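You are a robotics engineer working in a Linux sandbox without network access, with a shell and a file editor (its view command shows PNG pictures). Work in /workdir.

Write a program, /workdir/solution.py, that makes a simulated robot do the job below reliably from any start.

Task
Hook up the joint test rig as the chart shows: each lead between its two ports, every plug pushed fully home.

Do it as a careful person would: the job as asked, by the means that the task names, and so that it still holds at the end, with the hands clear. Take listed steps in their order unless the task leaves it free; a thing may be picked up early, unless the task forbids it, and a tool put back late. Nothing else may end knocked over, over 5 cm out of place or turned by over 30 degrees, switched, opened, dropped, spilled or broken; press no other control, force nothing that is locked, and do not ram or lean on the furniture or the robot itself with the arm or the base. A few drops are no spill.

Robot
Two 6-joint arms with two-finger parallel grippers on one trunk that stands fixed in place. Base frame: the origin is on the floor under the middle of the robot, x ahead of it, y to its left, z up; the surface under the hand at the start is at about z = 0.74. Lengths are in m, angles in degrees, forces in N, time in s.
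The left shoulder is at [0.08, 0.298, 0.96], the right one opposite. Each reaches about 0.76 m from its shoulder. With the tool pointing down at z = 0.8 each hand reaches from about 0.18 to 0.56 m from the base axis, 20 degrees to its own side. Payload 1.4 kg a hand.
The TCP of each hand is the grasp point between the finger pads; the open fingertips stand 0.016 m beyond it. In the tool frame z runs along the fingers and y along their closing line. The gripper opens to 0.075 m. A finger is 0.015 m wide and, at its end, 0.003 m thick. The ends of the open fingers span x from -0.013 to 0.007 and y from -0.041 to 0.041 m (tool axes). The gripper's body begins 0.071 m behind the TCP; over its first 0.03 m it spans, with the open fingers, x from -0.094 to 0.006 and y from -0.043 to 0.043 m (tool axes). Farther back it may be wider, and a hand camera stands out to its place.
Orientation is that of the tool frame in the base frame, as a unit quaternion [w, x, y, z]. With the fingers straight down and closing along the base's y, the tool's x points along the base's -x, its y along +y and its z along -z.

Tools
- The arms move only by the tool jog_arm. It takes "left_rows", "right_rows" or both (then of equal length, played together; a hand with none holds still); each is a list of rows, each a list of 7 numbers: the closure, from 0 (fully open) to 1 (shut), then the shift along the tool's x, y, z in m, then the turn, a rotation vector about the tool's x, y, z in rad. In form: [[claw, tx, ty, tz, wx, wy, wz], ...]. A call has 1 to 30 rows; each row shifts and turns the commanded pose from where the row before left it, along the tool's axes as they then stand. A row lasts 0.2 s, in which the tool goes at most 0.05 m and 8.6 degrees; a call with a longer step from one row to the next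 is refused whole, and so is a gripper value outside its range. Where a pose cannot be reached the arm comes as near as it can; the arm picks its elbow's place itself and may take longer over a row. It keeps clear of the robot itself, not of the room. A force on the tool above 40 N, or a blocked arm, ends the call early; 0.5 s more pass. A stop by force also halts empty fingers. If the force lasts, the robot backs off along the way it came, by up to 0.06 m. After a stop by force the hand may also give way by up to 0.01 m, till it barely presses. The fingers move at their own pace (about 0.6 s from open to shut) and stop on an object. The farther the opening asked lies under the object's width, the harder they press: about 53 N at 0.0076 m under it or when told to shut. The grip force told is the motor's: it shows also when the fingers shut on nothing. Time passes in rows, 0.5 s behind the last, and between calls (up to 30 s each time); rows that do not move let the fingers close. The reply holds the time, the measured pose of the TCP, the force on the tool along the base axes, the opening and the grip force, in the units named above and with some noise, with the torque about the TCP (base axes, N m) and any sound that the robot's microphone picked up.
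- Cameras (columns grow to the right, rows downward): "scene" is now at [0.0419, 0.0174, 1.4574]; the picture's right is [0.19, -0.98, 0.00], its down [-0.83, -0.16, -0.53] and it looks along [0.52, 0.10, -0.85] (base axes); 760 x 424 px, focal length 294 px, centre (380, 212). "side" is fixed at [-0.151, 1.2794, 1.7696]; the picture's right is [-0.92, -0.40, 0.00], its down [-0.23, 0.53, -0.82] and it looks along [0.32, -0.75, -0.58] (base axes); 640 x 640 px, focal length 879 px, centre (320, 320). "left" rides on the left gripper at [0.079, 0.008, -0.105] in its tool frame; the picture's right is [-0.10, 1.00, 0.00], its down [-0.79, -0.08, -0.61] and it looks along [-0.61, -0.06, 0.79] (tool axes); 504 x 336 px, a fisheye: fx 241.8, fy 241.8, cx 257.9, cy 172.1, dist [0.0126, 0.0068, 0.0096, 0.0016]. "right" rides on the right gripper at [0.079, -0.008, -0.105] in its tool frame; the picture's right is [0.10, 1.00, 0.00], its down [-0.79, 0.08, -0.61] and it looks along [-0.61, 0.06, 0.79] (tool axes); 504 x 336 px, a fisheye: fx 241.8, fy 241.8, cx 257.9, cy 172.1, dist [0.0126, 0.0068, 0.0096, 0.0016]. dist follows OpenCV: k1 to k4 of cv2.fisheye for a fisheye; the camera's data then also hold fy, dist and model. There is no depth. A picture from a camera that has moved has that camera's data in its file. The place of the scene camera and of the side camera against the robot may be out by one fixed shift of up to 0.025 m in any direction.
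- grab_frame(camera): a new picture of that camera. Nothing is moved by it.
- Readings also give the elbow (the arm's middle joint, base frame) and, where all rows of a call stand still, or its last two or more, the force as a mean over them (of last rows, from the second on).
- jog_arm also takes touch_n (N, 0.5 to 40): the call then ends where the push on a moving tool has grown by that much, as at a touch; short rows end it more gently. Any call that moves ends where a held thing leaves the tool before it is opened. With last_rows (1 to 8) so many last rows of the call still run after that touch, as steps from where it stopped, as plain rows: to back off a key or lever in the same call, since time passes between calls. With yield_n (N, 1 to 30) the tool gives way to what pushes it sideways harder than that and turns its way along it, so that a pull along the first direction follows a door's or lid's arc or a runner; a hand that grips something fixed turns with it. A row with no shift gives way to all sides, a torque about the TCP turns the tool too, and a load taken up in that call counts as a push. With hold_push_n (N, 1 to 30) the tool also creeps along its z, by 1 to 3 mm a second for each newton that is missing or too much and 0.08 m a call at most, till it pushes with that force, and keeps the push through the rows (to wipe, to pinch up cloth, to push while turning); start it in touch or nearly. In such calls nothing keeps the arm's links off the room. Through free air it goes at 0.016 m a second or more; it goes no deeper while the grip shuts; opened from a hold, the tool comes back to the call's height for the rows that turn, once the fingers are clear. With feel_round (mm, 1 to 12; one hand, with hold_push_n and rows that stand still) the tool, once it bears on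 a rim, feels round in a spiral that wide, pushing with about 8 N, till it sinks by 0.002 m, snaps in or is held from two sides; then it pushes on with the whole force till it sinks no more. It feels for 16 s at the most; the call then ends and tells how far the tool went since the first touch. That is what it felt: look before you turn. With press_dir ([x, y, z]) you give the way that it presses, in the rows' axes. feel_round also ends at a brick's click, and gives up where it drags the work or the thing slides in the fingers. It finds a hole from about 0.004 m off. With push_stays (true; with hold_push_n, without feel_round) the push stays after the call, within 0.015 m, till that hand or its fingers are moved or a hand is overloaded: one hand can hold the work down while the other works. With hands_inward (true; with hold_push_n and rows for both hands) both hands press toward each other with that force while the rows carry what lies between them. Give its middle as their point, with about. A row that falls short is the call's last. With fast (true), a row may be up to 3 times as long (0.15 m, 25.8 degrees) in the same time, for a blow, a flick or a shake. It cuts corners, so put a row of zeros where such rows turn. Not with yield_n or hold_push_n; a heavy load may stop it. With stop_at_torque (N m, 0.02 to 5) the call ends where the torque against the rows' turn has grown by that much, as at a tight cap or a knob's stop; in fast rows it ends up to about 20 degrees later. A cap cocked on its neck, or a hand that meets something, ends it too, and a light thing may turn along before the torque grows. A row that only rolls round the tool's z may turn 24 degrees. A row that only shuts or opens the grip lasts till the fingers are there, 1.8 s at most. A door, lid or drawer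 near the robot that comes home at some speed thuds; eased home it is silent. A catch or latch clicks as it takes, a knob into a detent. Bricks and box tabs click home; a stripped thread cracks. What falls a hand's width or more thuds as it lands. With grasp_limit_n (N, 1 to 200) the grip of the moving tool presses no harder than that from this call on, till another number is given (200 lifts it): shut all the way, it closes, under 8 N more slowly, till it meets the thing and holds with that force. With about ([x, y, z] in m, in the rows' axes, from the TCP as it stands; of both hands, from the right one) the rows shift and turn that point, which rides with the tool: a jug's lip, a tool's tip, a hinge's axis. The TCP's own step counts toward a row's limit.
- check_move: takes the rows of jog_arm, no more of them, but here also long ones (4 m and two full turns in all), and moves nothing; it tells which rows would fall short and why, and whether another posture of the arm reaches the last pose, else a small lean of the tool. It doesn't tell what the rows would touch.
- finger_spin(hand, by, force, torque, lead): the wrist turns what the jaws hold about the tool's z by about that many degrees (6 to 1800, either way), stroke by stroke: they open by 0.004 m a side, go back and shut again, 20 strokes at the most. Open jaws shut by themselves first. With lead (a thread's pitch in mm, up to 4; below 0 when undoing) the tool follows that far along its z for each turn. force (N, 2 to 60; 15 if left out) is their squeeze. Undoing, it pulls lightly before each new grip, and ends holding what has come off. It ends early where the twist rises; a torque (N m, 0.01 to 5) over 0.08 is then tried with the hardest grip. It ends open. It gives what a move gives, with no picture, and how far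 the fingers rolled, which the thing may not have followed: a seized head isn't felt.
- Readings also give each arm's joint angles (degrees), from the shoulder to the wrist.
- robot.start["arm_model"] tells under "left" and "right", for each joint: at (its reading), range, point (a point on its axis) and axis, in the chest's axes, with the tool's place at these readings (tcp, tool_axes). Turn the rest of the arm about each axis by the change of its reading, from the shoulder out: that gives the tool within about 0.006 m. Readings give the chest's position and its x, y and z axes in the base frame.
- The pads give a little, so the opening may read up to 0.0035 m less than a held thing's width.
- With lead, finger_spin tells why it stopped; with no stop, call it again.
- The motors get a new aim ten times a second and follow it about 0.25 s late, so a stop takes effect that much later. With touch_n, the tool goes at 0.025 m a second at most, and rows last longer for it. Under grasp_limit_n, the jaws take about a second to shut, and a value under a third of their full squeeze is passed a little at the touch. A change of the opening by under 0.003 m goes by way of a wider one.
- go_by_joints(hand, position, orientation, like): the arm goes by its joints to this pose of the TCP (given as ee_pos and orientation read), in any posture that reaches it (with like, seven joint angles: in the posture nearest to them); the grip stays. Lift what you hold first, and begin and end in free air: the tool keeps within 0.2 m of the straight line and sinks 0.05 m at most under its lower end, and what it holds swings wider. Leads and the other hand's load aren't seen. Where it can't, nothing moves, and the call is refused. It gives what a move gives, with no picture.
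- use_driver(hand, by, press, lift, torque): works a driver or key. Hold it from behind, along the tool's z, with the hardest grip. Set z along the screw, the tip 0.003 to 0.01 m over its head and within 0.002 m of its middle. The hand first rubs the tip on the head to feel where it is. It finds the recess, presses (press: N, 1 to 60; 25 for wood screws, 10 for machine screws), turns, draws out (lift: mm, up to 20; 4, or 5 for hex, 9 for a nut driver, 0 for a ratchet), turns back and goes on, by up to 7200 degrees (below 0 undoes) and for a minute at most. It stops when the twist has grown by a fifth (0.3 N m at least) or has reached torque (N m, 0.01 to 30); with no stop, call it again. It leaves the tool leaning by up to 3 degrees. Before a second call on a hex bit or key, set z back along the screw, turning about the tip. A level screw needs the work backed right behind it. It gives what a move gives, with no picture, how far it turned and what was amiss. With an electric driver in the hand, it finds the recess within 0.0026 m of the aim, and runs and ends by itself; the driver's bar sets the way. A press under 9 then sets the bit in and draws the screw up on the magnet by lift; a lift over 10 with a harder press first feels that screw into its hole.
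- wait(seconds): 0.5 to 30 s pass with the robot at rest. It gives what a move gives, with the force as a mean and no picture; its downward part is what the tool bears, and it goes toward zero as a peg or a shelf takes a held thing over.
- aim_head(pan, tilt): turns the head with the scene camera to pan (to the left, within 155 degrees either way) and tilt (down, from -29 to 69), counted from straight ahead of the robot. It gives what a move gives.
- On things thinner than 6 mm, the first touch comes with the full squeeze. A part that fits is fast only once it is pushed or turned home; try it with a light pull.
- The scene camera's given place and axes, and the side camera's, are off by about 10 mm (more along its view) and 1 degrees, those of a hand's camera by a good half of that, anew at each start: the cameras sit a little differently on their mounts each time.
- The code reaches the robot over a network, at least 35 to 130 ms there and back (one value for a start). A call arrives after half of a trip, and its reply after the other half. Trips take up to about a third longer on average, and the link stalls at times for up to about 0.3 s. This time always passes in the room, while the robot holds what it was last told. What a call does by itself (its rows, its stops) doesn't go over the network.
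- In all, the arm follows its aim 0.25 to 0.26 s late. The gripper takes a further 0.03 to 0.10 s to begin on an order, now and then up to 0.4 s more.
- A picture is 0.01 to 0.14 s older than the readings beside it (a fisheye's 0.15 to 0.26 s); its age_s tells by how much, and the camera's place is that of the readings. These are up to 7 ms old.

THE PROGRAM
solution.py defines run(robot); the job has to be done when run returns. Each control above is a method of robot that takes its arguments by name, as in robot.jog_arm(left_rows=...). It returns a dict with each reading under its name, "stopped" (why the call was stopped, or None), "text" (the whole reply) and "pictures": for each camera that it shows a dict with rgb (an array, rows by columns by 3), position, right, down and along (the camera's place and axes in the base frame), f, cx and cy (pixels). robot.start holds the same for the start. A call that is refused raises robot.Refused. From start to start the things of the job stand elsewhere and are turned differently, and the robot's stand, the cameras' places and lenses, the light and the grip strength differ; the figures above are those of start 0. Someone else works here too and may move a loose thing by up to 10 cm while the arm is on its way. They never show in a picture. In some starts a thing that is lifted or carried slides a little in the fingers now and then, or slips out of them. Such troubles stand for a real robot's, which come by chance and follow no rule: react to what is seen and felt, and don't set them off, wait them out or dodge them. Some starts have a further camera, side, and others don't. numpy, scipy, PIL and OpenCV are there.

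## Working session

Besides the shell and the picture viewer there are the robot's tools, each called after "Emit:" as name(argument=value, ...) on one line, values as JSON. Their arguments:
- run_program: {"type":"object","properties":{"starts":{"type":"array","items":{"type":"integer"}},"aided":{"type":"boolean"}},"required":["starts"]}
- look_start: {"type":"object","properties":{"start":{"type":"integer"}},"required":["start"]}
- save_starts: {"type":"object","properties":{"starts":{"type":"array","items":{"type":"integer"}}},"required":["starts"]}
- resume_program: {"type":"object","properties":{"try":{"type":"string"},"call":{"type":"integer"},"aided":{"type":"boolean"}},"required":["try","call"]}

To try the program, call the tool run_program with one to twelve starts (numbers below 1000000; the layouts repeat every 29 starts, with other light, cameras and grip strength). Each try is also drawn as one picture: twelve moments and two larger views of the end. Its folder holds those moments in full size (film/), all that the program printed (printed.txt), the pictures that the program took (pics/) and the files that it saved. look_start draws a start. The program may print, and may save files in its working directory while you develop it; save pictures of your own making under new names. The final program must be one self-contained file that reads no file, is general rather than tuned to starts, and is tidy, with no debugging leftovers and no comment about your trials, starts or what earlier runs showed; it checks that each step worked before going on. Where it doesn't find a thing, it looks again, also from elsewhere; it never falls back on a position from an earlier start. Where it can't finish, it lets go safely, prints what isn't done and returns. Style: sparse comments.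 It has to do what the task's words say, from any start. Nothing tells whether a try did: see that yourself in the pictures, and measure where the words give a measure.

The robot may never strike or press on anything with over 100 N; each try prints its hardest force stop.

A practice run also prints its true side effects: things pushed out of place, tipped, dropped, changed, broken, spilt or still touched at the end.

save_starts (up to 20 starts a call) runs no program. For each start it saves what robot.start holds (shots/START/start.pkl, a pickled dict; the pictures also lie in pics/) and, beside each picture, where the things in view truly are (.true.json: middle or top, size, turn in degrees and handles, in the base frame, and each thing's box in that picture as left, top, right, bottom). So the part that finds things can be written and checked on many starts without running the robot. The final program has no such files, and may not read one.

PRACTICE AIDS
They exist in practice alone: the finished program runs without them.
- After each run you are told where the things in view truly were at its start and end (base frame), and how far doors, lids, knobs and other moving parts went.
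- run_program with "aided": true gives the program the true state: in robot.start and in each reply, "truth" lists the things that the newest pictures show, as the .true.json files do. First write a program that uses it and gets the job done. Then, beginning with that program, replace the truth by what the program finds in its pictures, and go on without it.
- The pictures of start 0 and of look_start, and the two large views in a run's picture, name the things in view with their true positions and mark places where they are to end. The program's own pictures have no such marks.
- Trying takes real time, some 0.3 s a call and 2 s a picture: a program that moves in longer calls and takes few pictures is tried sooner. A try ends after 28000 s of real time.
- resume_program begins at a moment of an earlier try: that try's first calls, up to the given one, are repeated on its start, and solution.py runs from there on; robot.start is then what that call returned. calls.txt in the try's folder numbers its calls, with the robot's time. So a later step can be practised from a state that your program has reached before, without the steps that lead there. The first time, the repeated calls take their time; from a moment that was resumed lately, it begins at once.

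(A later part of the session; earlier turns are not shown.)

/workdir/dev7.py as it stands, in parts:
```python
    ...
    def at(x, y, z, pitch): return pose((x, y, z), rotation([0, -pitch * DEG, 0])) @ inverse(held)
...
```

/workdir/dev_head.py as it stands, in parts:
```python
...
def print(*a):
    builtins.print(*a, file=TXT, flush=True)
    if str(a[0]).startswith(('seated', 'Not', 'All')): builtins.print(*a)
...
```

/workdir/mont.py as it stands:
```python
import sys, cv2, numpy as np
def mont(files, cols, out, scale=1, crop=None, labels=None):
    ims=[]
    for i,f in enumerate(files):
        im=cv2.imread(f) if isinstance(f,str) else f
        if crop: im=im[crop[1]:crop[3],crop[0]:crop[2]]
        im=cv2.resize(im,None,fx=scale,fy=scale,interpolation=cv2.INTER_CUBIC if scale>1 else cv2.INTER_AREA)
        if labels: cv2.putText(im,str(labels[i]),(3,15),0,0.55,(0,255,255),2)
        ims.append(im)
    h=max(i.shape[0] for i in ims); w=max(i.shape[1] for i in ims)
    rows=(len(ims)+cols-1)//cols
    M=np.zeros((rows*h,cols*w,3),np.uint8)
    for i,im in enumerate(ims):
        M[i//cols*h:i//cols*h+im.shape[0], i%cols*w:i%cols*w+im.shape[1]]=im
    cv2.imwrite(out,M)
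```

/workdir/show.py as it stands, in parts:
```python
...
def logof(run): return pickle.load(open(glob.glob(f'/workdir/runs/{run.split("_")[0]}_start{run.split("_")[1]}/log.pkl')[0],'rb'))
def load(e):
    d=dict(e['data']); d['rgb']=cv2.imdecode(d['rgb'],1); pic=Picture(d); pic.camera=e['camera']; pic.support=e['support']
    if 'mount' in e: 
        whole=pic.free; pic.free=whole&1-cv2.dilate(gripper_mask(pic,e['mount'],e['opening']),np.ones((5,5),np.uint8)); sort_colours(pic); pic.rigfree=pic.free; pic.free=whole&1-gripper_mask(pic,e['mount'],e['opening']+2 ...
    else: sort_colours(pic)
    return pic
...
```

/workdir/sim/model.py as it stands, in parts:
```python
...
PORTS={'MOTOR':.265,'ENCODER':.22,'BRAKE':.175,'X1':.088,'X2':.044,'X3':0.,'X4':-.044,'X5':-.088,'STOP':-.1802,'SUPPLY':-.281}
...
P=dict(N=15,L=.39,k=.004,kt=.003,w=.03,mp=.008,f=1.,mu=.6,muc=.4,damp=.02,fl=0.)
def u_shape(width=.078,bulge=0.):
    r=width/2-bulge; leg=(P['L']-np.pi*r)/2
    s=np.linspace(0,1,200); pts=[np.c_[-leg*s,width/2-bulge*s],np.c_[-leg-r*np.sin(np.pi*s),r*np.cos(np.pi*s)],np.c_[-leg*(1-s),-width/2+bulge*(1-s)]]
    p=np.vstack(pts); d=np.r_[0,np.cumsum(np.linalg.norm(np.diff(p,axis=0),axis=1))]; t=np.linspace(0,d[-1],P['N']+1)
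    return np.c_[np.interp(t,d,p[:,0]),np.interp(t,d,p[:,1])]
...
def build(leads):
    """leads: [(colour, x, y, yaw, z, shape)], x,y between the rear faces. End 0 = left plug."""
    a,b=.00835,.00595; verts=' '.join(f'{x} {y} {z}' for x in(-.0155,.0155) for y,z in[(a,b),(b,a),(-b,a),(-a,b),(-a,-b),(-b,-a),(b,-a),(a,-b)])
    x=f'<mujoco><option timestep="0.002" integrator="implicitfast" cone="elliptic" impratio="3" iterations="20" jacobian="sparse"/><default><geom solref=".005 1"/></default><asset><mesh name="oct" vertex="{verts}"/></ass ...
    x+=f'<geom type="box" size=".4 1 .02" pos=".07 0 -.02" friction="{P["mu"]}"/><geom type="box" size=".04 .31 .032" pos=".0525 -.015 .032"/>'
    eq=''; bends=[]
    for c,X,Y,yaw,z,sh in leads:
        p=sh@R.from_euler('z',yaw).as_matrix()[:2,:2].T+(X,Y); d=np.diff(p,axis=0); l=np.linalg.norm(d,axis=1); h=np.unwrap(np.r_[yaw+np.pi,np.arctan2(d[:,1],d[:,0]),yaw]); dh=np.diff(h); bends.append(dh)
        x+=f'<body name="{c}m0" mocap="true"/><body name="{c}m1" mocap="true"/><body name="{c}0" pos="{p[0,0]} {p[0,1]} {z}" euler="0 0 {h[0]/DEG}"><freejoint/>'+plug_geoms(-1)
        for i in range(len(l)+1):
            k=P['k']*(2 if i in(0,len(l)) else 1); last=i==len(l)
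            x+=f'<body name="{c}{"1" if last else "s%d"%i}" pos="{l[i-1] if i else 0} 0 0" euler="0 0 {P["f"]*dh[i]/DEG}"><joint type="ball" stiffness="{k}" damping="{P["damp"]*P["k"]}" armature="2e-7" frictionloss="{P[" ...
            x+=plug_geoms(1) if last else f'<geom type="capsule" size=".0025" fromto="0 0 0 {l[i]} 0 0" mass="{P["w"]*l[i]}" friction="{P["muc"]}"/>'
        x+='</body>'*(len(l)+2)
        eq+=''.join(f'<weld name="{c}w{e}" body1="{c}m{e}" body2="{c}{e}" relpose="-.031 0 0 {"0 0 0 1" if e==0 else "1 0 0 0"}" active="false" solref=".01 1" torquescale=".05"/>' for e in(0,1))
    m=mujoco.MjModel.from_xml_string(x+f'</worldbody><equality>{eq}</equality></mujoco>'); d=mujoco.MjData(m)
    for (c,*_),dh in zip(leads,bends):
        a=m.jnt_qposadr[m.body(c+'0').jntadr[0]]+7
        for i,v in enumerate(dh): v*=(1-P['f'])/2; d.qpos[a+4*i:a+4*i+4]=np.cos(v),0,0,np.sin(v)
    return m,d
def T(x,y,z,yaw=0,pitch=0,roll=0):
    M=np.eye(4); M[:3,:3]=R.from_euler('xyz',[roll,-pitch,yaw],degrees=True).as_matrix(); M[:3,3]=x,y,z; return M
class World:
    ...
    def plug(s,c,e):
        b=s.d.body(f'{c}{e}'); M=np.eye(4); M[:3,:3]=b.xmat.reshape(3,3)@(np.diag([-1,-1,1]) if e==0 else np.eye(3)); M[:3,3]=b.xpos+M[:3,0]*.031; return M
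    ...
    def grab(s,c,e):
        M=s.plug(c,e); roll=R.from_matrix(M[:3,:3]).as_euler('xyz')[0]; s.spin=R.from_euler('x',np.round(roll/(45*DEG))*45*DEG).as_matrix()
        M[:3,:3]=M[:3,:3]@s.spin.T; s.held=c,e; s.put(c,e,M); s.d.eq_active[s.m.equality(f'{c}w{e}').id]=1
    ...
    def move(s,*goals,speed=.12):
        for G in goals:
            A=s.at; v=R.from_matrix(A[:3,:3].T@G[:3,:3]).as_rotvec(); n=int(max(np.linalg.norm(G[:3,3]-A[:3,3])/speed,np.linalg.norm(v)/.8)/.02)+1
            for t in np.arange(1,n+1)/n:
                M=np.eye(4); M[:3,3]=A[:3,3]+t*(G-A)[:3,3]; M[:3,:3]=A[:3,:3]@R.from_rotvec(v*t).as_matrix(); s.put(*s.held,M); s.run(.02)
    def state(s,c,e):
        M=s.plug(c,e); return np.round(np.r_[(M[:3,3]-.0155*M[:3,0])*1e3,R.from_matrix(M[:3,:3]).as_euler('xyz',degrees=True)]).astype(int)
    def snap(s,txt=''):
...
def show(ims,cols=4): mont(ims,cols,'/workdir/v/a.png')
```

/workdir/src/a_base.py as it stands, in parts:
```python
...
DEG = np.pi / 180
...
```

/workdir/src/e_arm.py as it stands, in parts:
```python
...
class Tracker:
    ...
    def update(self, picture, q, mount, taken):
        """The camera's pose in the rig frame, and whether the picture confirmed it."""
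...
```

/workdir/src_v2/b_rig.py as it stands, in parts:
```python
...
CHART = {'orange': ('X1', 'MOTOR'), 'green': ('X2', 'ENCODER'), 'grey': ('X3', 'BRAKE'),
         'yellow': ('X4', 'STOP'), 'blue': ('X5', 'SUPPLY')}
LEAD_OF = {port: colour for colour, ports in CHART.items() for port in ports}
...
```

View /workdir/v/a.png

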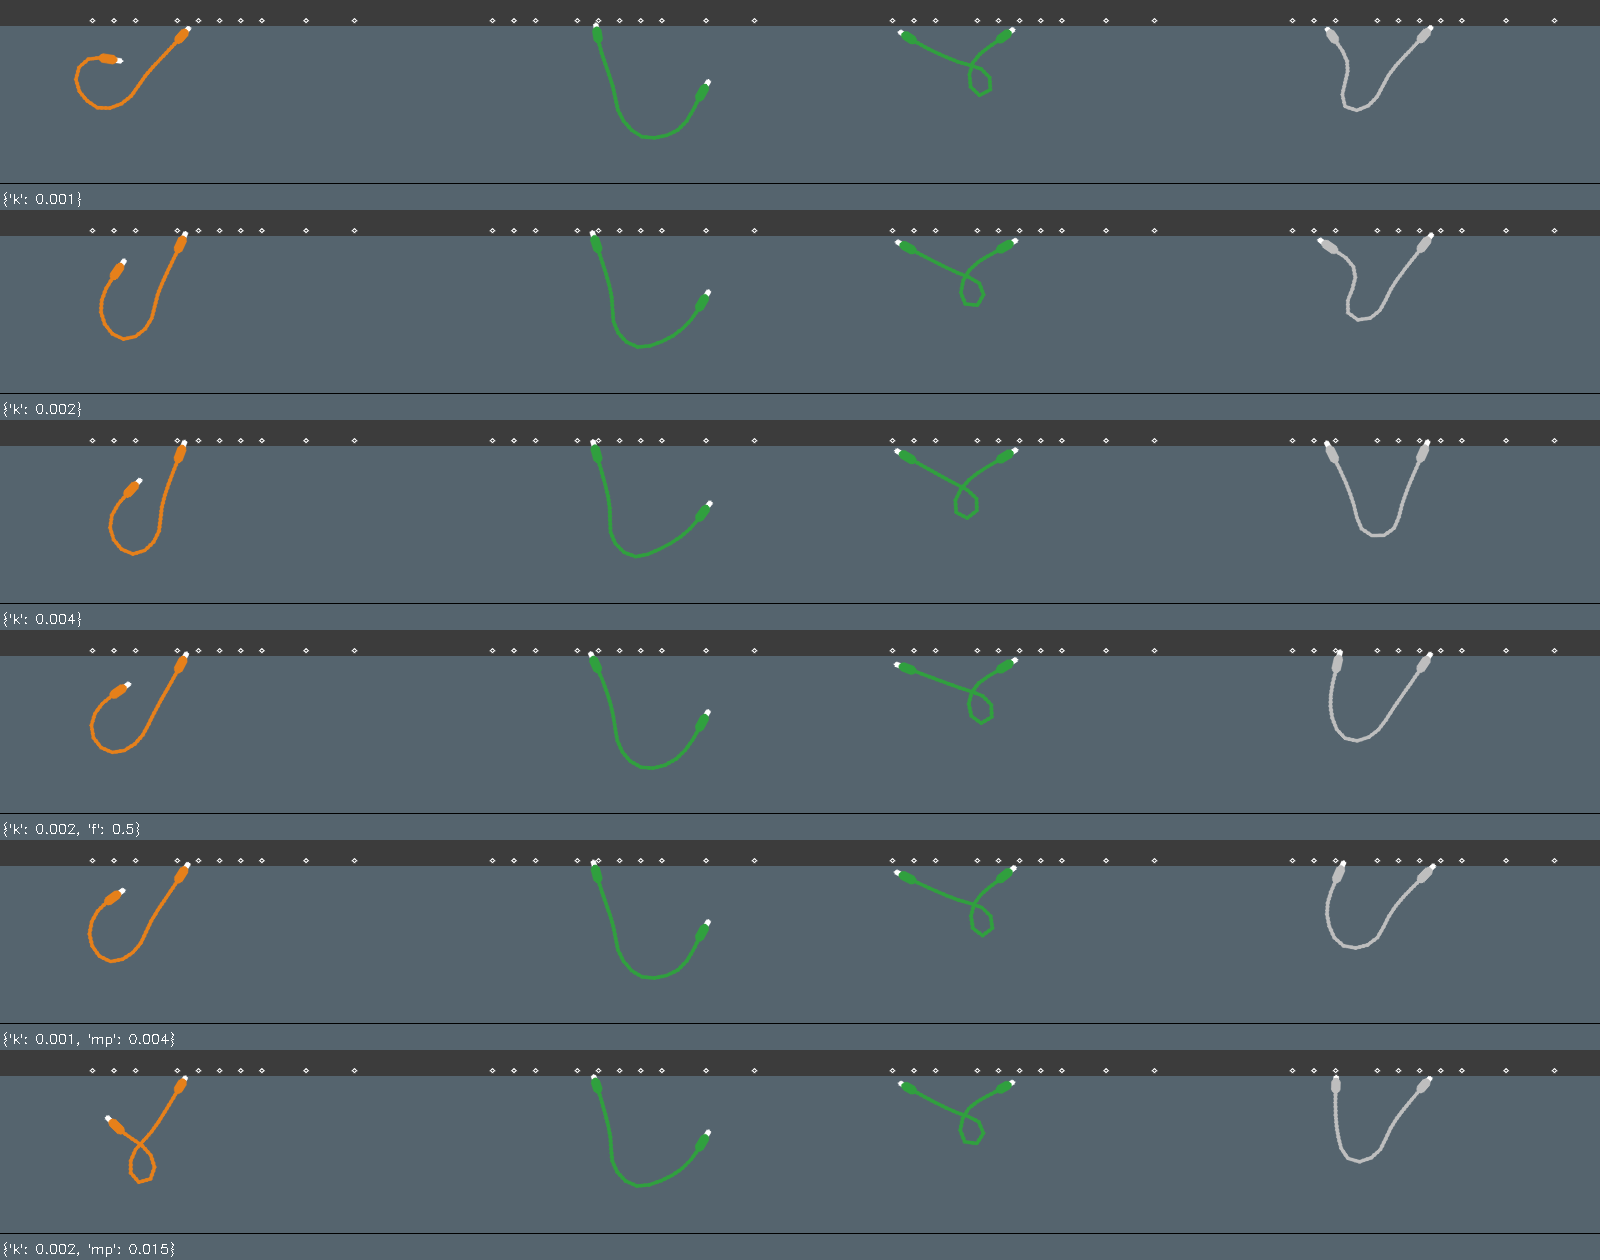

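```bash
cd /workdir && cat > t32.py <<'EOF'
from show import *
RIG={0:(.55,.109),1:(.55,.109),4:(.55,-.041),5:(.5,.009),6:(.55,.009),16:(.55,.059),9:None}
eps=[]
def tp(e,col,s): return [np.r_[np.array(x['centre'])-[*RIG[s],.74],(x['yaw']+90+180)%360-180] for x in e['truth'] if x['name']==col+' plug']
for run in ('019_1','019_4','019_6','019_16','018_0','018_5','018_6','018_16','016_0','016_5','016_6','016_16'):
    s=int(run.split('_')[1]); L=logof(run); sv=[k for k,e in enumerate(L) if e['tag']=='survey']; first={c:tp(L[sv[0]],c,s) for c in CHART}
    for a,b in zip(sv,sv[1:]):
        new=L[b]['seated']-L[a]['seated']
        if len(new)!=1: continue
        port=new.pop(); col=LEAD_OF[port]
        if len(set(CHART[col])&L[a]['seated']): continue
        p0=tp(L[a],col,s); p1=tp(L[b],col,s)
        if len(p0)!=2 or len(p1)!=2 or len(first[col])!=2 or max(min(np.abs(p-q)[:2].max() for q in first[col]) for p in p0)>.006 or abs(p0[0][3]-p0[1][3])>10: continue
        p0.sort(key=lambda p:-p[1]); A=[e for e in L[a:b] if e['tag']=='sight'][0]['plug']; end=int(np.argmin([np.linalg.norm(p[:2]-A[:2,3]) for p in p0]))
        lifts=[sorted(tp(e,col,s),key=lambda p:p[2]) for e in L[a:b] if e['tag']=='lift']
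        eps.append(dict(run=run,col=col,p0=p0,end=end,port=port,B=min(p1,key=lambda p:p[2]),lifts=lifts)); print(run,col,end,port,np.array(p0)*[1e3,1e3,1e3,1] [0:4] if 0 else (np.array(p0)*[1e3,1e3,1e3,1]).astype(int).tolist(),(eps[-1]['B']*[1e3,1e3,1e3,1]).astype(int))
pickle.dump(eps,open('sim/eps.pkl','wb'))
EOF
python t32.py | cut -c1-120
```

```text
019_1 blue 1 X5 [[-50, 55, 8, -28], [-87, -16, 8, -27]] [-117 -172    8  127]
019_1 grey 0 BRAKE [[-171, 277, 8, -8], [-186, 197, 8, -10]] [-171  -51   11  -68]
019_1 yellow 1 STOP [[-146, -217, 8, 28], [-109, -289, 8, 27]] [-181 -219    9  121]
019_4 green 0 X2 [[-143, -10, 8, 12], [-130, -90, 8, 10]] [-130  148    9   84]
019_4 yellow 1 STOP [[-141, -150, 9, -6], [-154, -227, 8, -7]] [-150 -104    8   15]
019_6 yellow 0 STOP [[-102, -261, 8, 22], [-72, -335, 8, 22]] [-119 -100    8   70]
019_6 blue 1 X5 [[-56, 95, 8, -13], [-89, 40, 8, -8]] [-182 -247    9  100]
019_16 orange 1 X1 [[-101, 136, 9, -34], [-143, 90, 8, -29]] [-129  217    9    6]
019_16 yellow 0 STOP [[-54, -276, 8, 10], [-40, -355, 8, 10]] [ -94 -109    8   73]
019_16 green 0 X2 [[-161, -18, 9, 26], [-127, -90, 8, 26]] [-94 107   8  74]
019_16 blue 1 X5 [[-58, -4, 8, -2], [-59, -83, 8, -4]] [-129 -230   10  125]
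018_0 green 0 X2 [[-125, -88, 8, 16], [-119, -166, 9, 15]] [-105 -168    8  -48]
018_0 yellow 0 X4 [[-58, -253, 8, -32], [-99, -321, 8, -31]] [ -99 -319    8  -55]
018_5 orange 0 MOTOR [[-60, 157, 8, -17], [-79, 85, 8, -15]] [-73  83   8 -29]
018_5 green 0 X2 [[-94, -114, 8, -31], [-148, -175, 8, -28]] [-140 -180    8  -57]
018_5 yellow 0 STOP [[-64, -223, 8, -4], [-69, -302, 8, -4]] [ -68 -303    8  -12]
018_6 blue 1 X5 [[-56, 95, 8, -13], [-89, 40, 8, -8]] [-47 102   8  13]
018_6 grey 1 BRAKE [[-126, 276, 8, 17], [-124, 192, 8, 10]] [-113  293    8   31]
018_16 blue 1 X5 [[-58, -4, 8, -1], [-57, -88, 8, -4]] [-57  -4   8  -2]
018_16 orange 1 X1 [[-101, 136, 9, -35], [-143, 90, 8, -29]] [-54 153   9 -20]
016_0 grey 1 BRAKE [[-172, 289, 8, 12], [-155, 211, 8, 12]] [-165  309    8   56]
016_0 yellow 0 STOP [[-58, -253, 8, -32], [-99, -321, 8, -31]] [ -99 -321    8  -30]
016_0 blue 1 X5 [[-51, 72, 8, -32], [-93, 4, 8, -32]] [-48  69   8   9]
016_5 orange 1 X1 [[-60, 157, 8, -17], [-79, 85, 8, -16]] [-57 159   8 -23]
016_5 blue 1 X5 [[-108, 31, 8, 15], [-93, -36, 9, 20]] [-107   30    9   21]
016_5 yellow 0 STOP [[-64, -223, 8, -4], [-69, -302, 8, -4]] [ -69 -303    8  -10]
016_6 yellow 0 STOP [[-102, -261, 8, 22], [-72, -335, 8, 22]] [ -68 -335    8  -18]
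016_6 grey 1 BRAKE [[-126, 276, 8, 17], [-125, 191, 8, 10]] [-111  294    8   33]
016_6 orange 0 MOTOR [[-171, 169, 8, 5], [-139, 102, 8, 4]] [-110   82    9  -40]
016_6 blue 1 X5 [[-56, 95, 8, -13], [-89, 40, 8, -8]] [-56 116   8  20]
016_16 yellow 0 STOP [[-54, -276, 8, 10], [-40, -355, 8, 10]] [ -38 -353    8  -18]
016_16 green 0 X2 [[-161, -18, 9, 26], [-127, -91, 8, 26]] [-118 -100    8  -25]
016_16 orange 1 X1 [[-101, 136, 9, -34], [-143, 90, 8, -29]] [-53 152   9 -20]
016_16 blue 1 X5 [[-57, -4, 8, 1], [-59, -84, 8, -2]] [-56  -4   8   3]
016_16 grey 1 X3 [[-93, 283, 8, 16], [-72, 222, 8, 23]] [-99 260   8  54]
```

```bash
cd /workdir/sim && sed -i 's/solref=".01 1" torquescale=".05"/solref=".005 1" solimp=".999 .9999 .001" torquescale=".3"/' model.py && cat > c2.py <<'EOF'
from model import *
import pickle, time, multiprocessing as mp
eps=pickle.load(open('eps.pkl','rb'))
LAND={('019_1','yellow'):-.04,('019_4','green'):.22,('019_6','yellow'):-.04,('019_16','orange'):.25,('019_16','yellow'):-.04,('019_16','green'):.22}
def world(e):
    (a,b)=e['p0']; ya=(a[3]+b[3])/2*DEG; u=np.array([np.cos(ya),np.sin(ya)]); m=(a[:2]+b[:2])/2-.022*u
    return World([('green',*m,ya,.009,u_shape(np.linalg.norm(a[:2]-b[:2])))])
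def mid(w,end): M=w.plug('green',end); return np.r_[M[:3,3]-.009*M[:3,0],np.arctan2(M[1,0],M[0,0])/DEG]
def play(e):
    w=world(e); w.grab('green',e['end']); a=w.at; x,y=a[:2,3]; yaw=e['p0'][e['end']][3]; py=PORTS[e['port']]; o=1-e['end']; err=[]
    if e['lifts']:
        w.move(T(min(x,-.07),y,.088,yaw),T(-.12,y,.25,0,30),T(-.128,y,.36,0,45),speed=.15); err+=[(mid(w,o)-e['lifts'][1][0])[:3]*[1,1,4]]
        w.move(T(-.126,y,.457,0,50),speed=.1); err+=[(mid(w,o)-e['lifts'][2][0])[:3]*[.7,.7,4]]
        return np.concatenate(err)*1e3
    h=np.interp(abs(y-py),(.03,.12),(.06,.1)); w.move(T(min(x,-.05),y,h,yaw),T(-.05,py,h),T(-.04,py,.035),T(0,py,.035),speed=.15); w.run(.5)
    return (mid(w,o)-e['B'])[[0,1,3]]*[1e3,1e3,1]
use=[e for e in eps if (e['run'],e['col']) in LAND or (e['run'],e['col']) in {('018_0','green'),('018_0','yellow'),('018_5','green'),('018_5','yellow'),('018_6','grey'),('018_6','blue'),('016_0','grey'),('016_6','yellow'),('016_16','yellow'),('016_16','grey'),('016_16','green')}]
def ev(kw):
    P.update(kw); E=[play(e) for e in use]; return np.mean([np.mean(np.sqrt(100+x**2)) for x in E]),kw,E
if __name__=='__main__':
    rng=np.random.default_rng(0); c=np.array([np.log(.004),.7,np.log(.6),np.log(.008),.405]); sd=np.array([.6,.3,.4,.5,.01]); res=[]
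    with mp.Pool(2) as pool:
        for it in range(5):
            xs=c+sd*rng.normal(size=(16,5)); r=pool.map(ev,[dict(k=round(np.exp(x[0]),5),f=round(float(np.clip(x[1],0,1)),2),mu=round(np.exp(x[2]),2),muc=round(np.exp(x[2])*.8,2),mp=round(np.exp(x[3]),4),L=round(x[4],3)) for x in xs])
            res+=[(a[0],x,a) for a,x in zip(r,xs)]; res.sort(key=lambda t:t[0]); top=np.array([t[1] for t in res[:5]]); c=top.mean(0); sd=.6*sd+.3*top.std(0)
            print(it,[(round(t[0],1),[float(v) for v in t[2][1].values()]) for t in res[:3]],flush=True)
    for e,x in zip(use,res[0][2][2]): print(e['run'],e['col'],np.round(x))
EOF
time python c2.py
```

```text
0 [(np.float64(17.1), [0.00275, 0.71, 0.24, 0.19, 0.0072, 0.393]), (np.float64(17.1), [0.00507, 0.83, 0.79, 0.63, 0.0044, 0.398]), (np.float64(18.4), [0.00497, 1.0, 0.88, 0.7, 0.0056, 0.392])]
1 [(np.float64(16.6), [0.00632, 1.0, 0.78, 0.62, 0.0026, 0.411]), (np.float64(16.8), [0.00358, 0.86, 0.36, 0.29, 0.0053, 0.401]), (np.float64(16.9), [0.00358, 1.0, 0.42, 0.34, 0.0049, 0.403])]
Still running in the background as job /tmp/bash_jobs.1000/7c836c60c8ad (pid 4950).
```

```bash
cat /tmp/bash_jobs.1000/7c836c60c8ad/stdout | sed 's/np.float64//g'
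```

```text
0 [((17.1), [0.00275, 0.71, 0.24, 0.19, 0.0072, 0.393]), ((17.1), [0.00507, 0.83, 0.79, 0.63, 0.0044, 0.398]), ((18.4), [0.00497, 1.0, 0.88, 0.7, 0.0056, 0.392])]
1 [((16.6), [0.00632, 1.0, 0.78, 0.62, 0.0026, 0.411]), ((16.8), [0.00358, 0.86, 0.36, 0.29, 0.0053, 0.401]), ((16.9), [0.00358, 1.0, 0.42, 0.34, 0.0049, 0.403])]
2 [((16.5), [0.00587, 1.0, 0.58, 0.46, 0.0052, 0.408]), ((16.6), [0.00632, 1.0, 0.78, 0.62, 0.0026, 0.411]), ((16.7), [0.00487, 0.92, 0.68, 0.54, 0.0052, 0.4])]
3 [((16.5), [0.00587, 1.0, 0.58, 0.46, 0.0052, 0.408]), ((16.6), [0.00632, 1.0, 0.78, 0.62, 0.0026, 0.411]), ((16.7), [0.00487, 0.92, 0.68, 0.54, 0.0052, 0.4])]
4 [((16.4), [0.00564, 0.97, 0.71, 0.56, 0.0055, 0.402]), ((16.5), [0.00587, 1.0, 0.58, 0.46, 0.0052, 0.408]), ((16.6), [0.00632, 1.0, 0.78, 0.62, 0.0026, 0.411])]
019_1 yellow [-1. 11. -6. 24.  5. 11.]
019_4 green [ -8. -15.  -2.  14.   5.   7.]
019_6 yellow [  1. -20. -10.  17.  -0.   8.]
019_16 orange [-26.  18.  -6. -30. -29.   8.]
019_16 yellow [ 49. -25. -10.  44. -47.   3.]
019_16 green [ -8. -46.  -2.  37. -10.   4.]
018_0 green [ -8. -16.   0.]
018_0 yellow [-7. -8. -5.]
018_5 green [-6. -7.  2.]
018_5 yellow [-1.  1.  9.]
018_6 blue [-19.  11.  19.]
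018_6 grey [-21. -17. -19.]
016_0 grey [ -7.  -6. -12.]
016_6 yellow [  0. -12.   6.]
016_16 yellow [ -1. -10.   4.]
016_16 green [-1. -8.  3.]
016_16 grey [-4. 34. 11.]
```

```bash
cd /workdir/sim && sed -i 's/^P=dict.*/P=dict(N=15,L=.403,k=.0057,w=.03,mp=.0055,f=1.,mu=.65,muc=.52,damp=.02,fl=0.); P0=dict(P)/' model.py && cat >> model.py <<'EOF'
def vary(rng):
    P.update(P0); P['k']*=np.exp(.2*rng.normal()); P['mp']*=np.exp(.2*rng.normal()); P['mu']*=np.exp(.2*rng.normal()); P['muc']=.8*P['mu']; P['L']+=.004*rng.normal()
EOF
cat > c3.py <<'EOF'
from model import *
import multiprocessing as mp
# A = left plug, its port at y=0.15, B's port at y=-0.026
Y=.15
PATHS={
 'real':[(-.04,-.176,.43,0,50),(-.05,-.176,.405,0,50),(-.11,-.176,.36,0,50),(-.19,-.176,.27,0,40),(-.19,-.1,.2,0,25),(-.13,0,.12,0,10),(-.06,0,.06)],
 'hang':[(-.04,-.12,.51,0,50),(-.04,-.12,.44,0,50),(-.06,0,.3,0,30),(-.06,0,.06)],
 'hang0':[(-.04,-.12,.51,0,50),(-.04,-.12,.44,0,50),(-.1,-.04,.3,0,15),(-.1,0,.15,0,0),(-.06,0,.06)],
 'hangyaw':[(-.04,-.12,.51,0,50),(-.04,-.12,.44,0,50),(-.1,-.02,.3,30,20),(-.1,0.02,.15,30,0),(-.06,0,.06)],
 'hang-yaw':[(-.04,-.12,.51,0,50),(-.04,-.12,.44,0,50),(-.1,-.02,.3,-30,20),(-.1,0.02,.15,-30,0),(-.06,0,.06)],
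 'side':[(-.04,-.14,.51,0,50),(-.04,-.14,.44,0,50),(-.1,.06,.3,0,25),(-.12,0.06,.15,0,0),(-.06,0,.06)],
}
def trial(a):
    name,seed=a; rng=np.random.default_rng(seed); vary(rng); y0=Y+rng.uniform(-.3,.05); yaw=rng.uniform(-33,33)
    w=World([('green',rng.uniform(-.18,-.09),y0,yaw*DEG,.009,u_shape(.078,rng.uniform(0,.01)))]); w.grab('green',0); x,y=w.at[:2,3]
    w.move(T(min(x,-.07),y,.088,yaw),T(-.12,y,.25,0,30),T(-.126,y,.457 if name=='real' else .51,0,50),speed=.2)
    for i,p in enumerate(PATHS[name]):
        w.move(T(p[0],p[1]+Y,*p[2:]),speed=.1)
        if i==0: w.run(1.5); h=w.state('green',1)
    w.move(T(-.04,Y,.035),T(0,Y,.035)); w.run(.5); s=w.state('green',1); w.snap(f'{name} {s}')
    return h,s,w.film[0]
if __name__=='__main__':
    ims=[]
    with mp.Pool(2) as pool:
        for name in PATHS:
            r=pool.map(trial,[(name,i) for i in range(5)]); print(name,r[0][0],r[1][0]); ims+=[x[2][:,:340] for x in r]
    show(ims,5)
EOF
time python c3.py
```

```text
real [-119   64   24    0   50  114] [-129    6   25    0   57  142]
hang [-53 -42  88 100  74 -71] [-155  111  103  -32   70  135]
hang0 [-53 -42  88 100  74 -71] [-155  111  103  -32   70  135]
hangyaw [-53 -42  88 100  74 -71] [-155  111  103  -32   70  135]
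hang-yaw [-53 -42  88 100  74 -71] [-155  111  103  -32   70  135]
side [-120   49   85  -25   81  147] [-148   83  100  -30   74  140]
real	1m2.438s
user	1m42.356s
sys	0m0.298s
```

View /workdir/v/a.png

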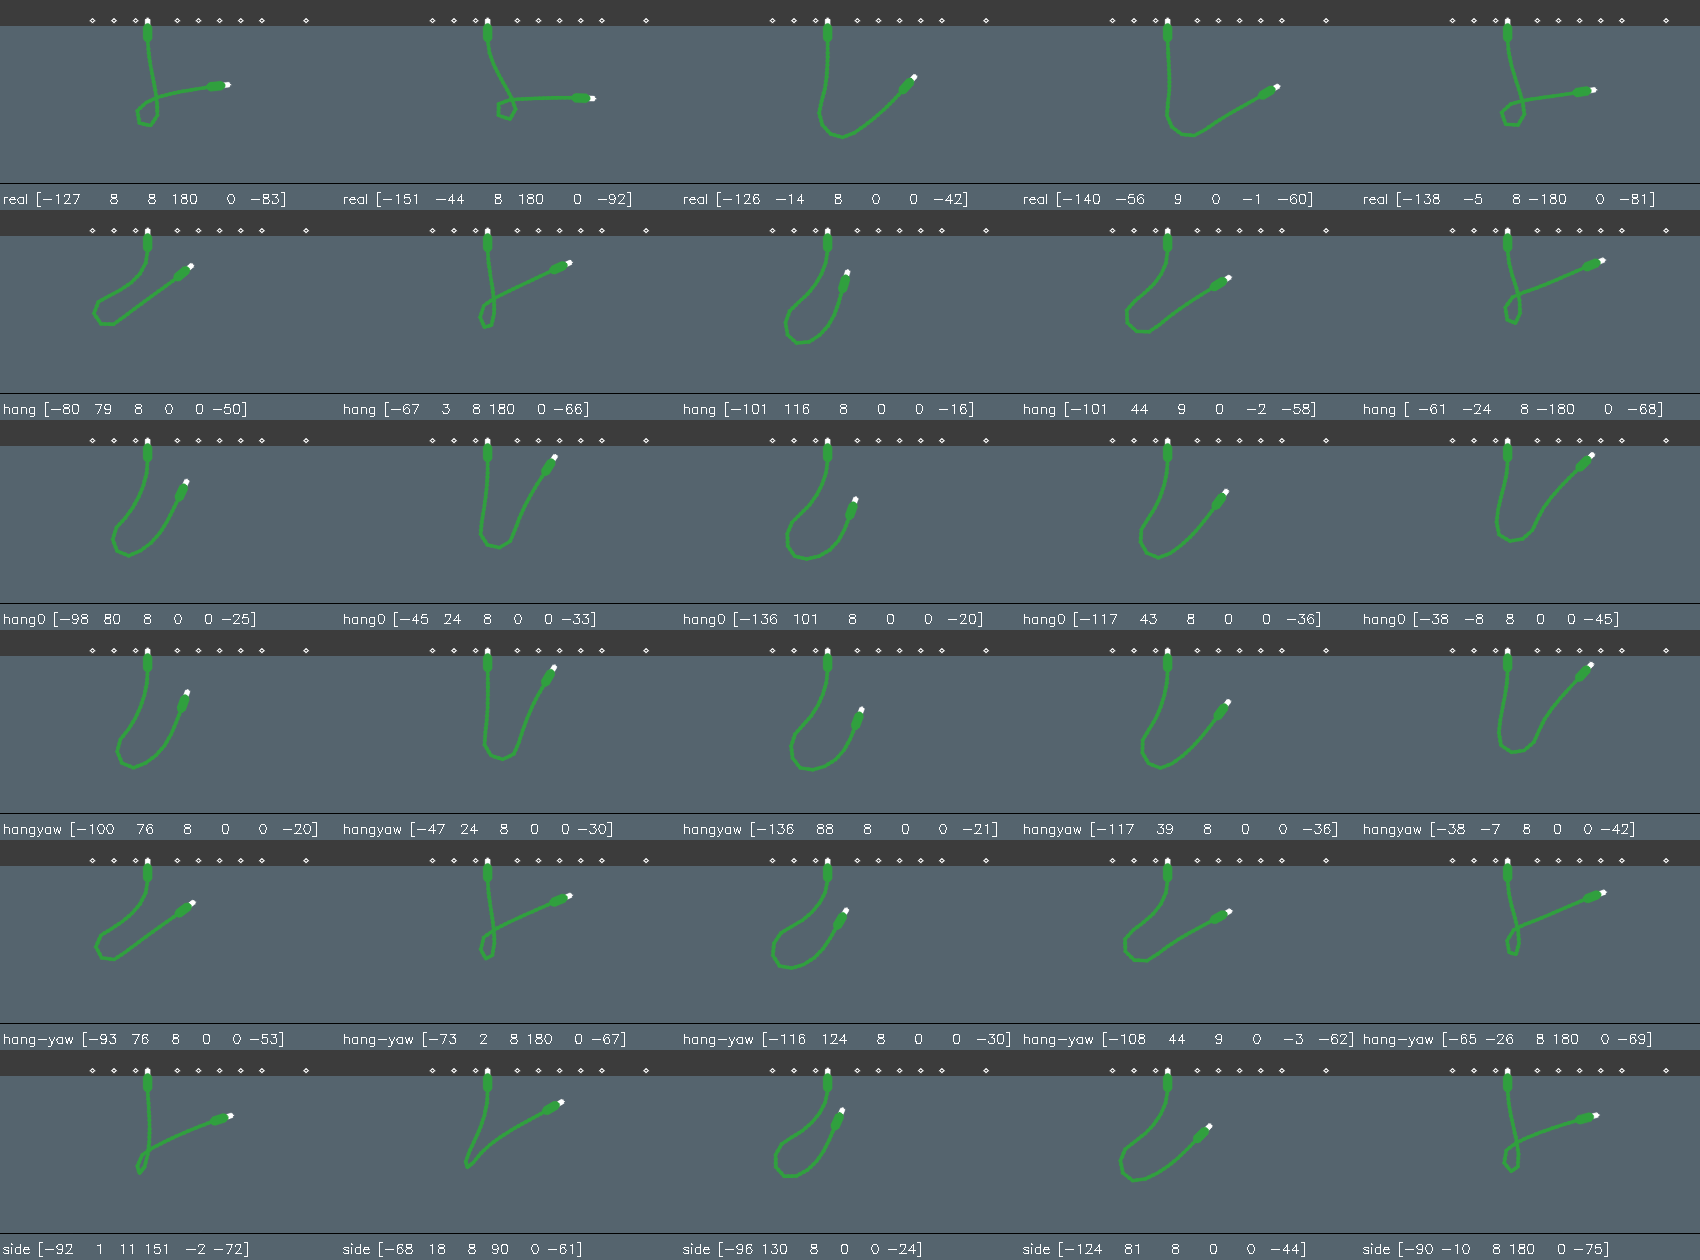

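```bash
cd /workdir && for f in 019_start16 019_start6 018_start5; do grep -B9 'sits askew' runs/$f/log.txt | grep -v -E 'creep|refit' | cut -c1-140 | head -24; done; echo; grep -A60 -m1 'right blue X5' runs/019_start5/log.txt | grep -E 'held|land|width' | cut -c1-140 | head -22
```

```text
  width 15.9
  115 c402 t661 held s0.55 held [-0.9 -0.5 -1.3 0.5 -1.1 -0.6] plug [-85.9 234.8 8.1 0.1 6.1 48.9]
  116 c404 t666 held s0.91 held [-0.9 -0.5 -1.3 0.5 -1.1 -0.6] plug [-39.6 221.8 34.9 0.4 -0.1 0.6]
  117 c409 t672 held s0.90 held [-0.9 -0.5 -1.3 0.5 -1.1 -0.6] plug [-21.1 216.6 35.8 -0.3 -0.1 0.0]
  before [-15.5   -1.09  -0.73]
  land [-11.6    1.41  -0.53]
  118 c416 t682 held s0.89 held [-0.9 -0.5 -1.3 0.5 -1.1 -0.6] plug [-9.4 221.2 34.6 0.0 0.4 0.2]
  giving up: the plug sits askew in the fingers
--
  width 15.6
  125 c439 t720 held s0.76 held [-0.9 -0.5 -0.9 0.4 -1.0 -0.6] plug [-131.8 201.3 8.2 0.2 6.2 53.7]
  126 c441 t725 held s0.89 held [-0.9 -0.5 -0.9 0.4 -1.0 -0.6] plug [-40.7 220.5 30.4 0.1 0.0 0.5]
  127 c446 t731 held s0.90 held [-0.9 -0.5 -0.9 0.4 -1.0 -0.6] plug [-21.4 216.1 35.6 -0.0 -0.1 -0.3]
  before [-14.7   -0.99  -0.7 ]
  land [-9.36  0.93  0.33]
  128 c453 t741 held s0.89 held [-0.9 -0.5 -0.9 0.4 -1.0 -0.6] plug [-8.6 221.6 34.6 0.1 0.3 0.2]
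  giving up: the plug sits askew in the fingers
  136 c466 t764 sight s0.87 body 0.47 relief 0.67 plug [-76.1 139.8 9.3 -16.6 1.3 36.2]
  137 c470 t768 sight s0.77 body 0.76 relief 0.67 plug [-76.1 140.4 8.9 -18.1 1.7 36.8]
  width 18.7
  139 c474 t772 held s0.85 held [0.1 0.5 1.2 -0.4 -2.2 0.5] plug [-76.2 141.6 10.0 -0.1 -0.4 37.4]
  141 c476 t778 held s0.80 held [0.1 0.2 1.9 -0.5 -3.7 0.7] plug [-41.5 217.3 36.1 -0.6 -1.3 0.3]
  giving up: the plug sits askew in the fingers
--
  width 17.8
  149 c497 t814 held s0.87 held [-0.6 -0.5 -0.6 0.2 -1.2 -0.5] plug [-103.1 157.5 8.0 -0.3 15.9 56.4]
  150 c499 t819 held s0.83 held [-0.6 -0.5 -0.6 0.2 -1.2 -0.5] plug [-42.4 219.3 34.9 -0.2 0.5 0.1]
  151 c504 t825 held s0.86 held [-0.6 -0.5 -0.6 0.2 -1.2 -0.5] plug [-22.7 218.2 35.8 -0.1 0.2 -0.1]
  before [-14.37  -0.23  -0.23]
  land [-9.64  0.83 -0.68]
  152 c511 t834 held s0.87 held [-0.6 -0.5 -0.6 0.2 -1.2 -0.5] plug [-8.3 220.7 35.7 -0.2 0.1 0.0]
  giving up: the plug sits askew in the fingers
--
  168 c563 t930 sight s0.90 body 0.91 relief 1.00 plug [-104.9 161.7 8.1 18.6 16.0 55.6]
  169 c567 t934 sight s0.89 body 0.89 relief 1.00 plug [-104.6 161.5 7.6 19.6 16.0 55.4]
  width 18.1
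  171 c572 t940 held s0.88 held [-0.7 -0.0 0.7 0.1 -2.9 0.0] plug [-104.5 162.8 8.7 0.1 13.2 55.4]
  172 c574 t945 held s0.81 held [-0.7 -0.0 0.7 0.1 -2.9 0.0] plug [-42.3 218.8 34.2 -0.1 0.2 0.0]
  giving up: the plug sits askew in the fingers
  110 c404 t734 sight s0.89 body 0.86 relief 1.00 plug [-140.9 315.8 7.5 -1.5 -0.6 38.8]
  111 c406 t737 sight s0.85 body 0.88 relief 1.00 plug [-141.1 316.3 7.1 -1.7 -0.2 38.8]
  112 c410 t741 sight s0.80 body 0.76 relief 1.00 plug [-141.2 316.5 7.1 -1.2 0.4 38.7]
  width 15.8
  114 c414 t746 held s0.85 held [-0.4 -0.2 1.0 0.3 -4.0 -0.4] plug [-140.5 316.3 9.5 0.5 -3.7 38.5]
  115 c416 t752 held s0.82 held [-0.4 -0.2 1.0 0.3 -4.0 -0.4] plug [-44.3 178.1 31.2 1.0 0.4 0.7]
  giving up: the plug sits askew in the fingers
--
  136 c487 t873 sight s0.00 body 0.64 relief 1.00 plug [-225.7 128.9 12.4 12.0 8.7 142.1]
  width 15.5
  139 c491 t878 held s0.00 held [-5.3 0.1 -1.5 -0.0 -6.2 0.3] plug [-225.3 129.9 12.7 -0.2 2.6 142.3]
  141 c494 t889 held s0.77 held [-5.5 0.3 -1.8 0.2 -7.1 0.3] plug [-45.0 5.4 35.2 1.3 -0.0 0.9]
  giving up: the plug sits askew in the fingers

  width 15.8
  23 c80 t146 held s0.71 held [-0.2 0.3 -2.1 -0.4 -0.4 0.6] plug [-75.4 -34.3 7.6 -0.1 -0.6 17.8]
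  landing [-0.1  -0.27  0.01]
  31 c95 t173 held s0.00 held [-0.1 0.3 -2.5 -0.3 1.1 0.6] plug [-179.1 -271.4 284.2 1.2 -40.8 -0.9]
  32 c100 t180 held s0.00 held [-0.1 0.3 -2.5 -0.3 1.1 0.6] plug [-162.0 -257.8 274.8 0.3 -39.8 1.0]
  land [-153.92 -170.1   241.94]
  33 c107 t192 held s0.00 held [-0.1 0.3 -2.5 -0.3 1.1 0.6] plug [-146.3 -270.4 332.6 6.3 -47.7 -5.4]
  34 c113 t201 held s0.00 held [2.7 0.4 -3.5 -0.3 1.1 0.6] plug [-160.2 -258.2 276.5 0.3 -39.5 1.2]
  land [-152.   -169.18  243.9 ]
  35 c120 t213 held s0.00 held [2.7 0.4 -3.5 -0.3 1.1 0.6] plug [-142.4 -269.3 336.8 6.5 -47.9 -5.3]
  36 c126 t223 held s0.00 held [5.5 0.6 -4.5 -0.3 1.1 0.6] plug [-158.2 -258.4 275.9 0.2 -39.6 1.1]
  land [-150.08 -170.36  244.12]
  37 c133 t235 held s0.00 held [5.5 0.6 -4.5 -0.3 1.1 0.6] plug [-139.2 -270.0 332.1 6.0 -47.1 -4.9]
  39 c139 t244 held s0.00 held [8.0 0.8 -5.5 -0.3 -0.3 0.5] plug [-160.4 -256.6 288.0 1.0 -42.4 1.0]
  land [-151.75 -168.34  253.67]
  41 c146 t256 held s0.00 held [7.8 0.8 -5.4 -0.2 -0.3 0.5] plug [-142.9 -268.6 347.1 7.3 -49.1 -5.9]
  42 c152 t266 held s0.00 held [10.6 0.9 -6.4 -0.2 -0.3 0.5] plug [-157.9 -255.2 286.0 0.4 -40.8 1.5]
  land [-149.72 -168.15  254.01]
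  45 c159 t277 held s0.00 held [6.2 0.7 -7.5 -0.2 5.6 0.5] plug [-143.0 -268.6 342.4 6.4 -42.9 -4.7]
  46 c165 t288 held s0.00 held [9.0 0.8 -8.5 -0.2 5.6 0.5] plug [-156.8 -256.9 286.8 1.3 -40.8 1.0]
  land [-148.91 -169.02  253.94]
  47 c172 t299 held s0.00 held [9.0 0.8 -8.5 -0.2 5.6 0.5] plug [-144.2 -271.0 344.0 7.1 -48.1 -5.4]
```

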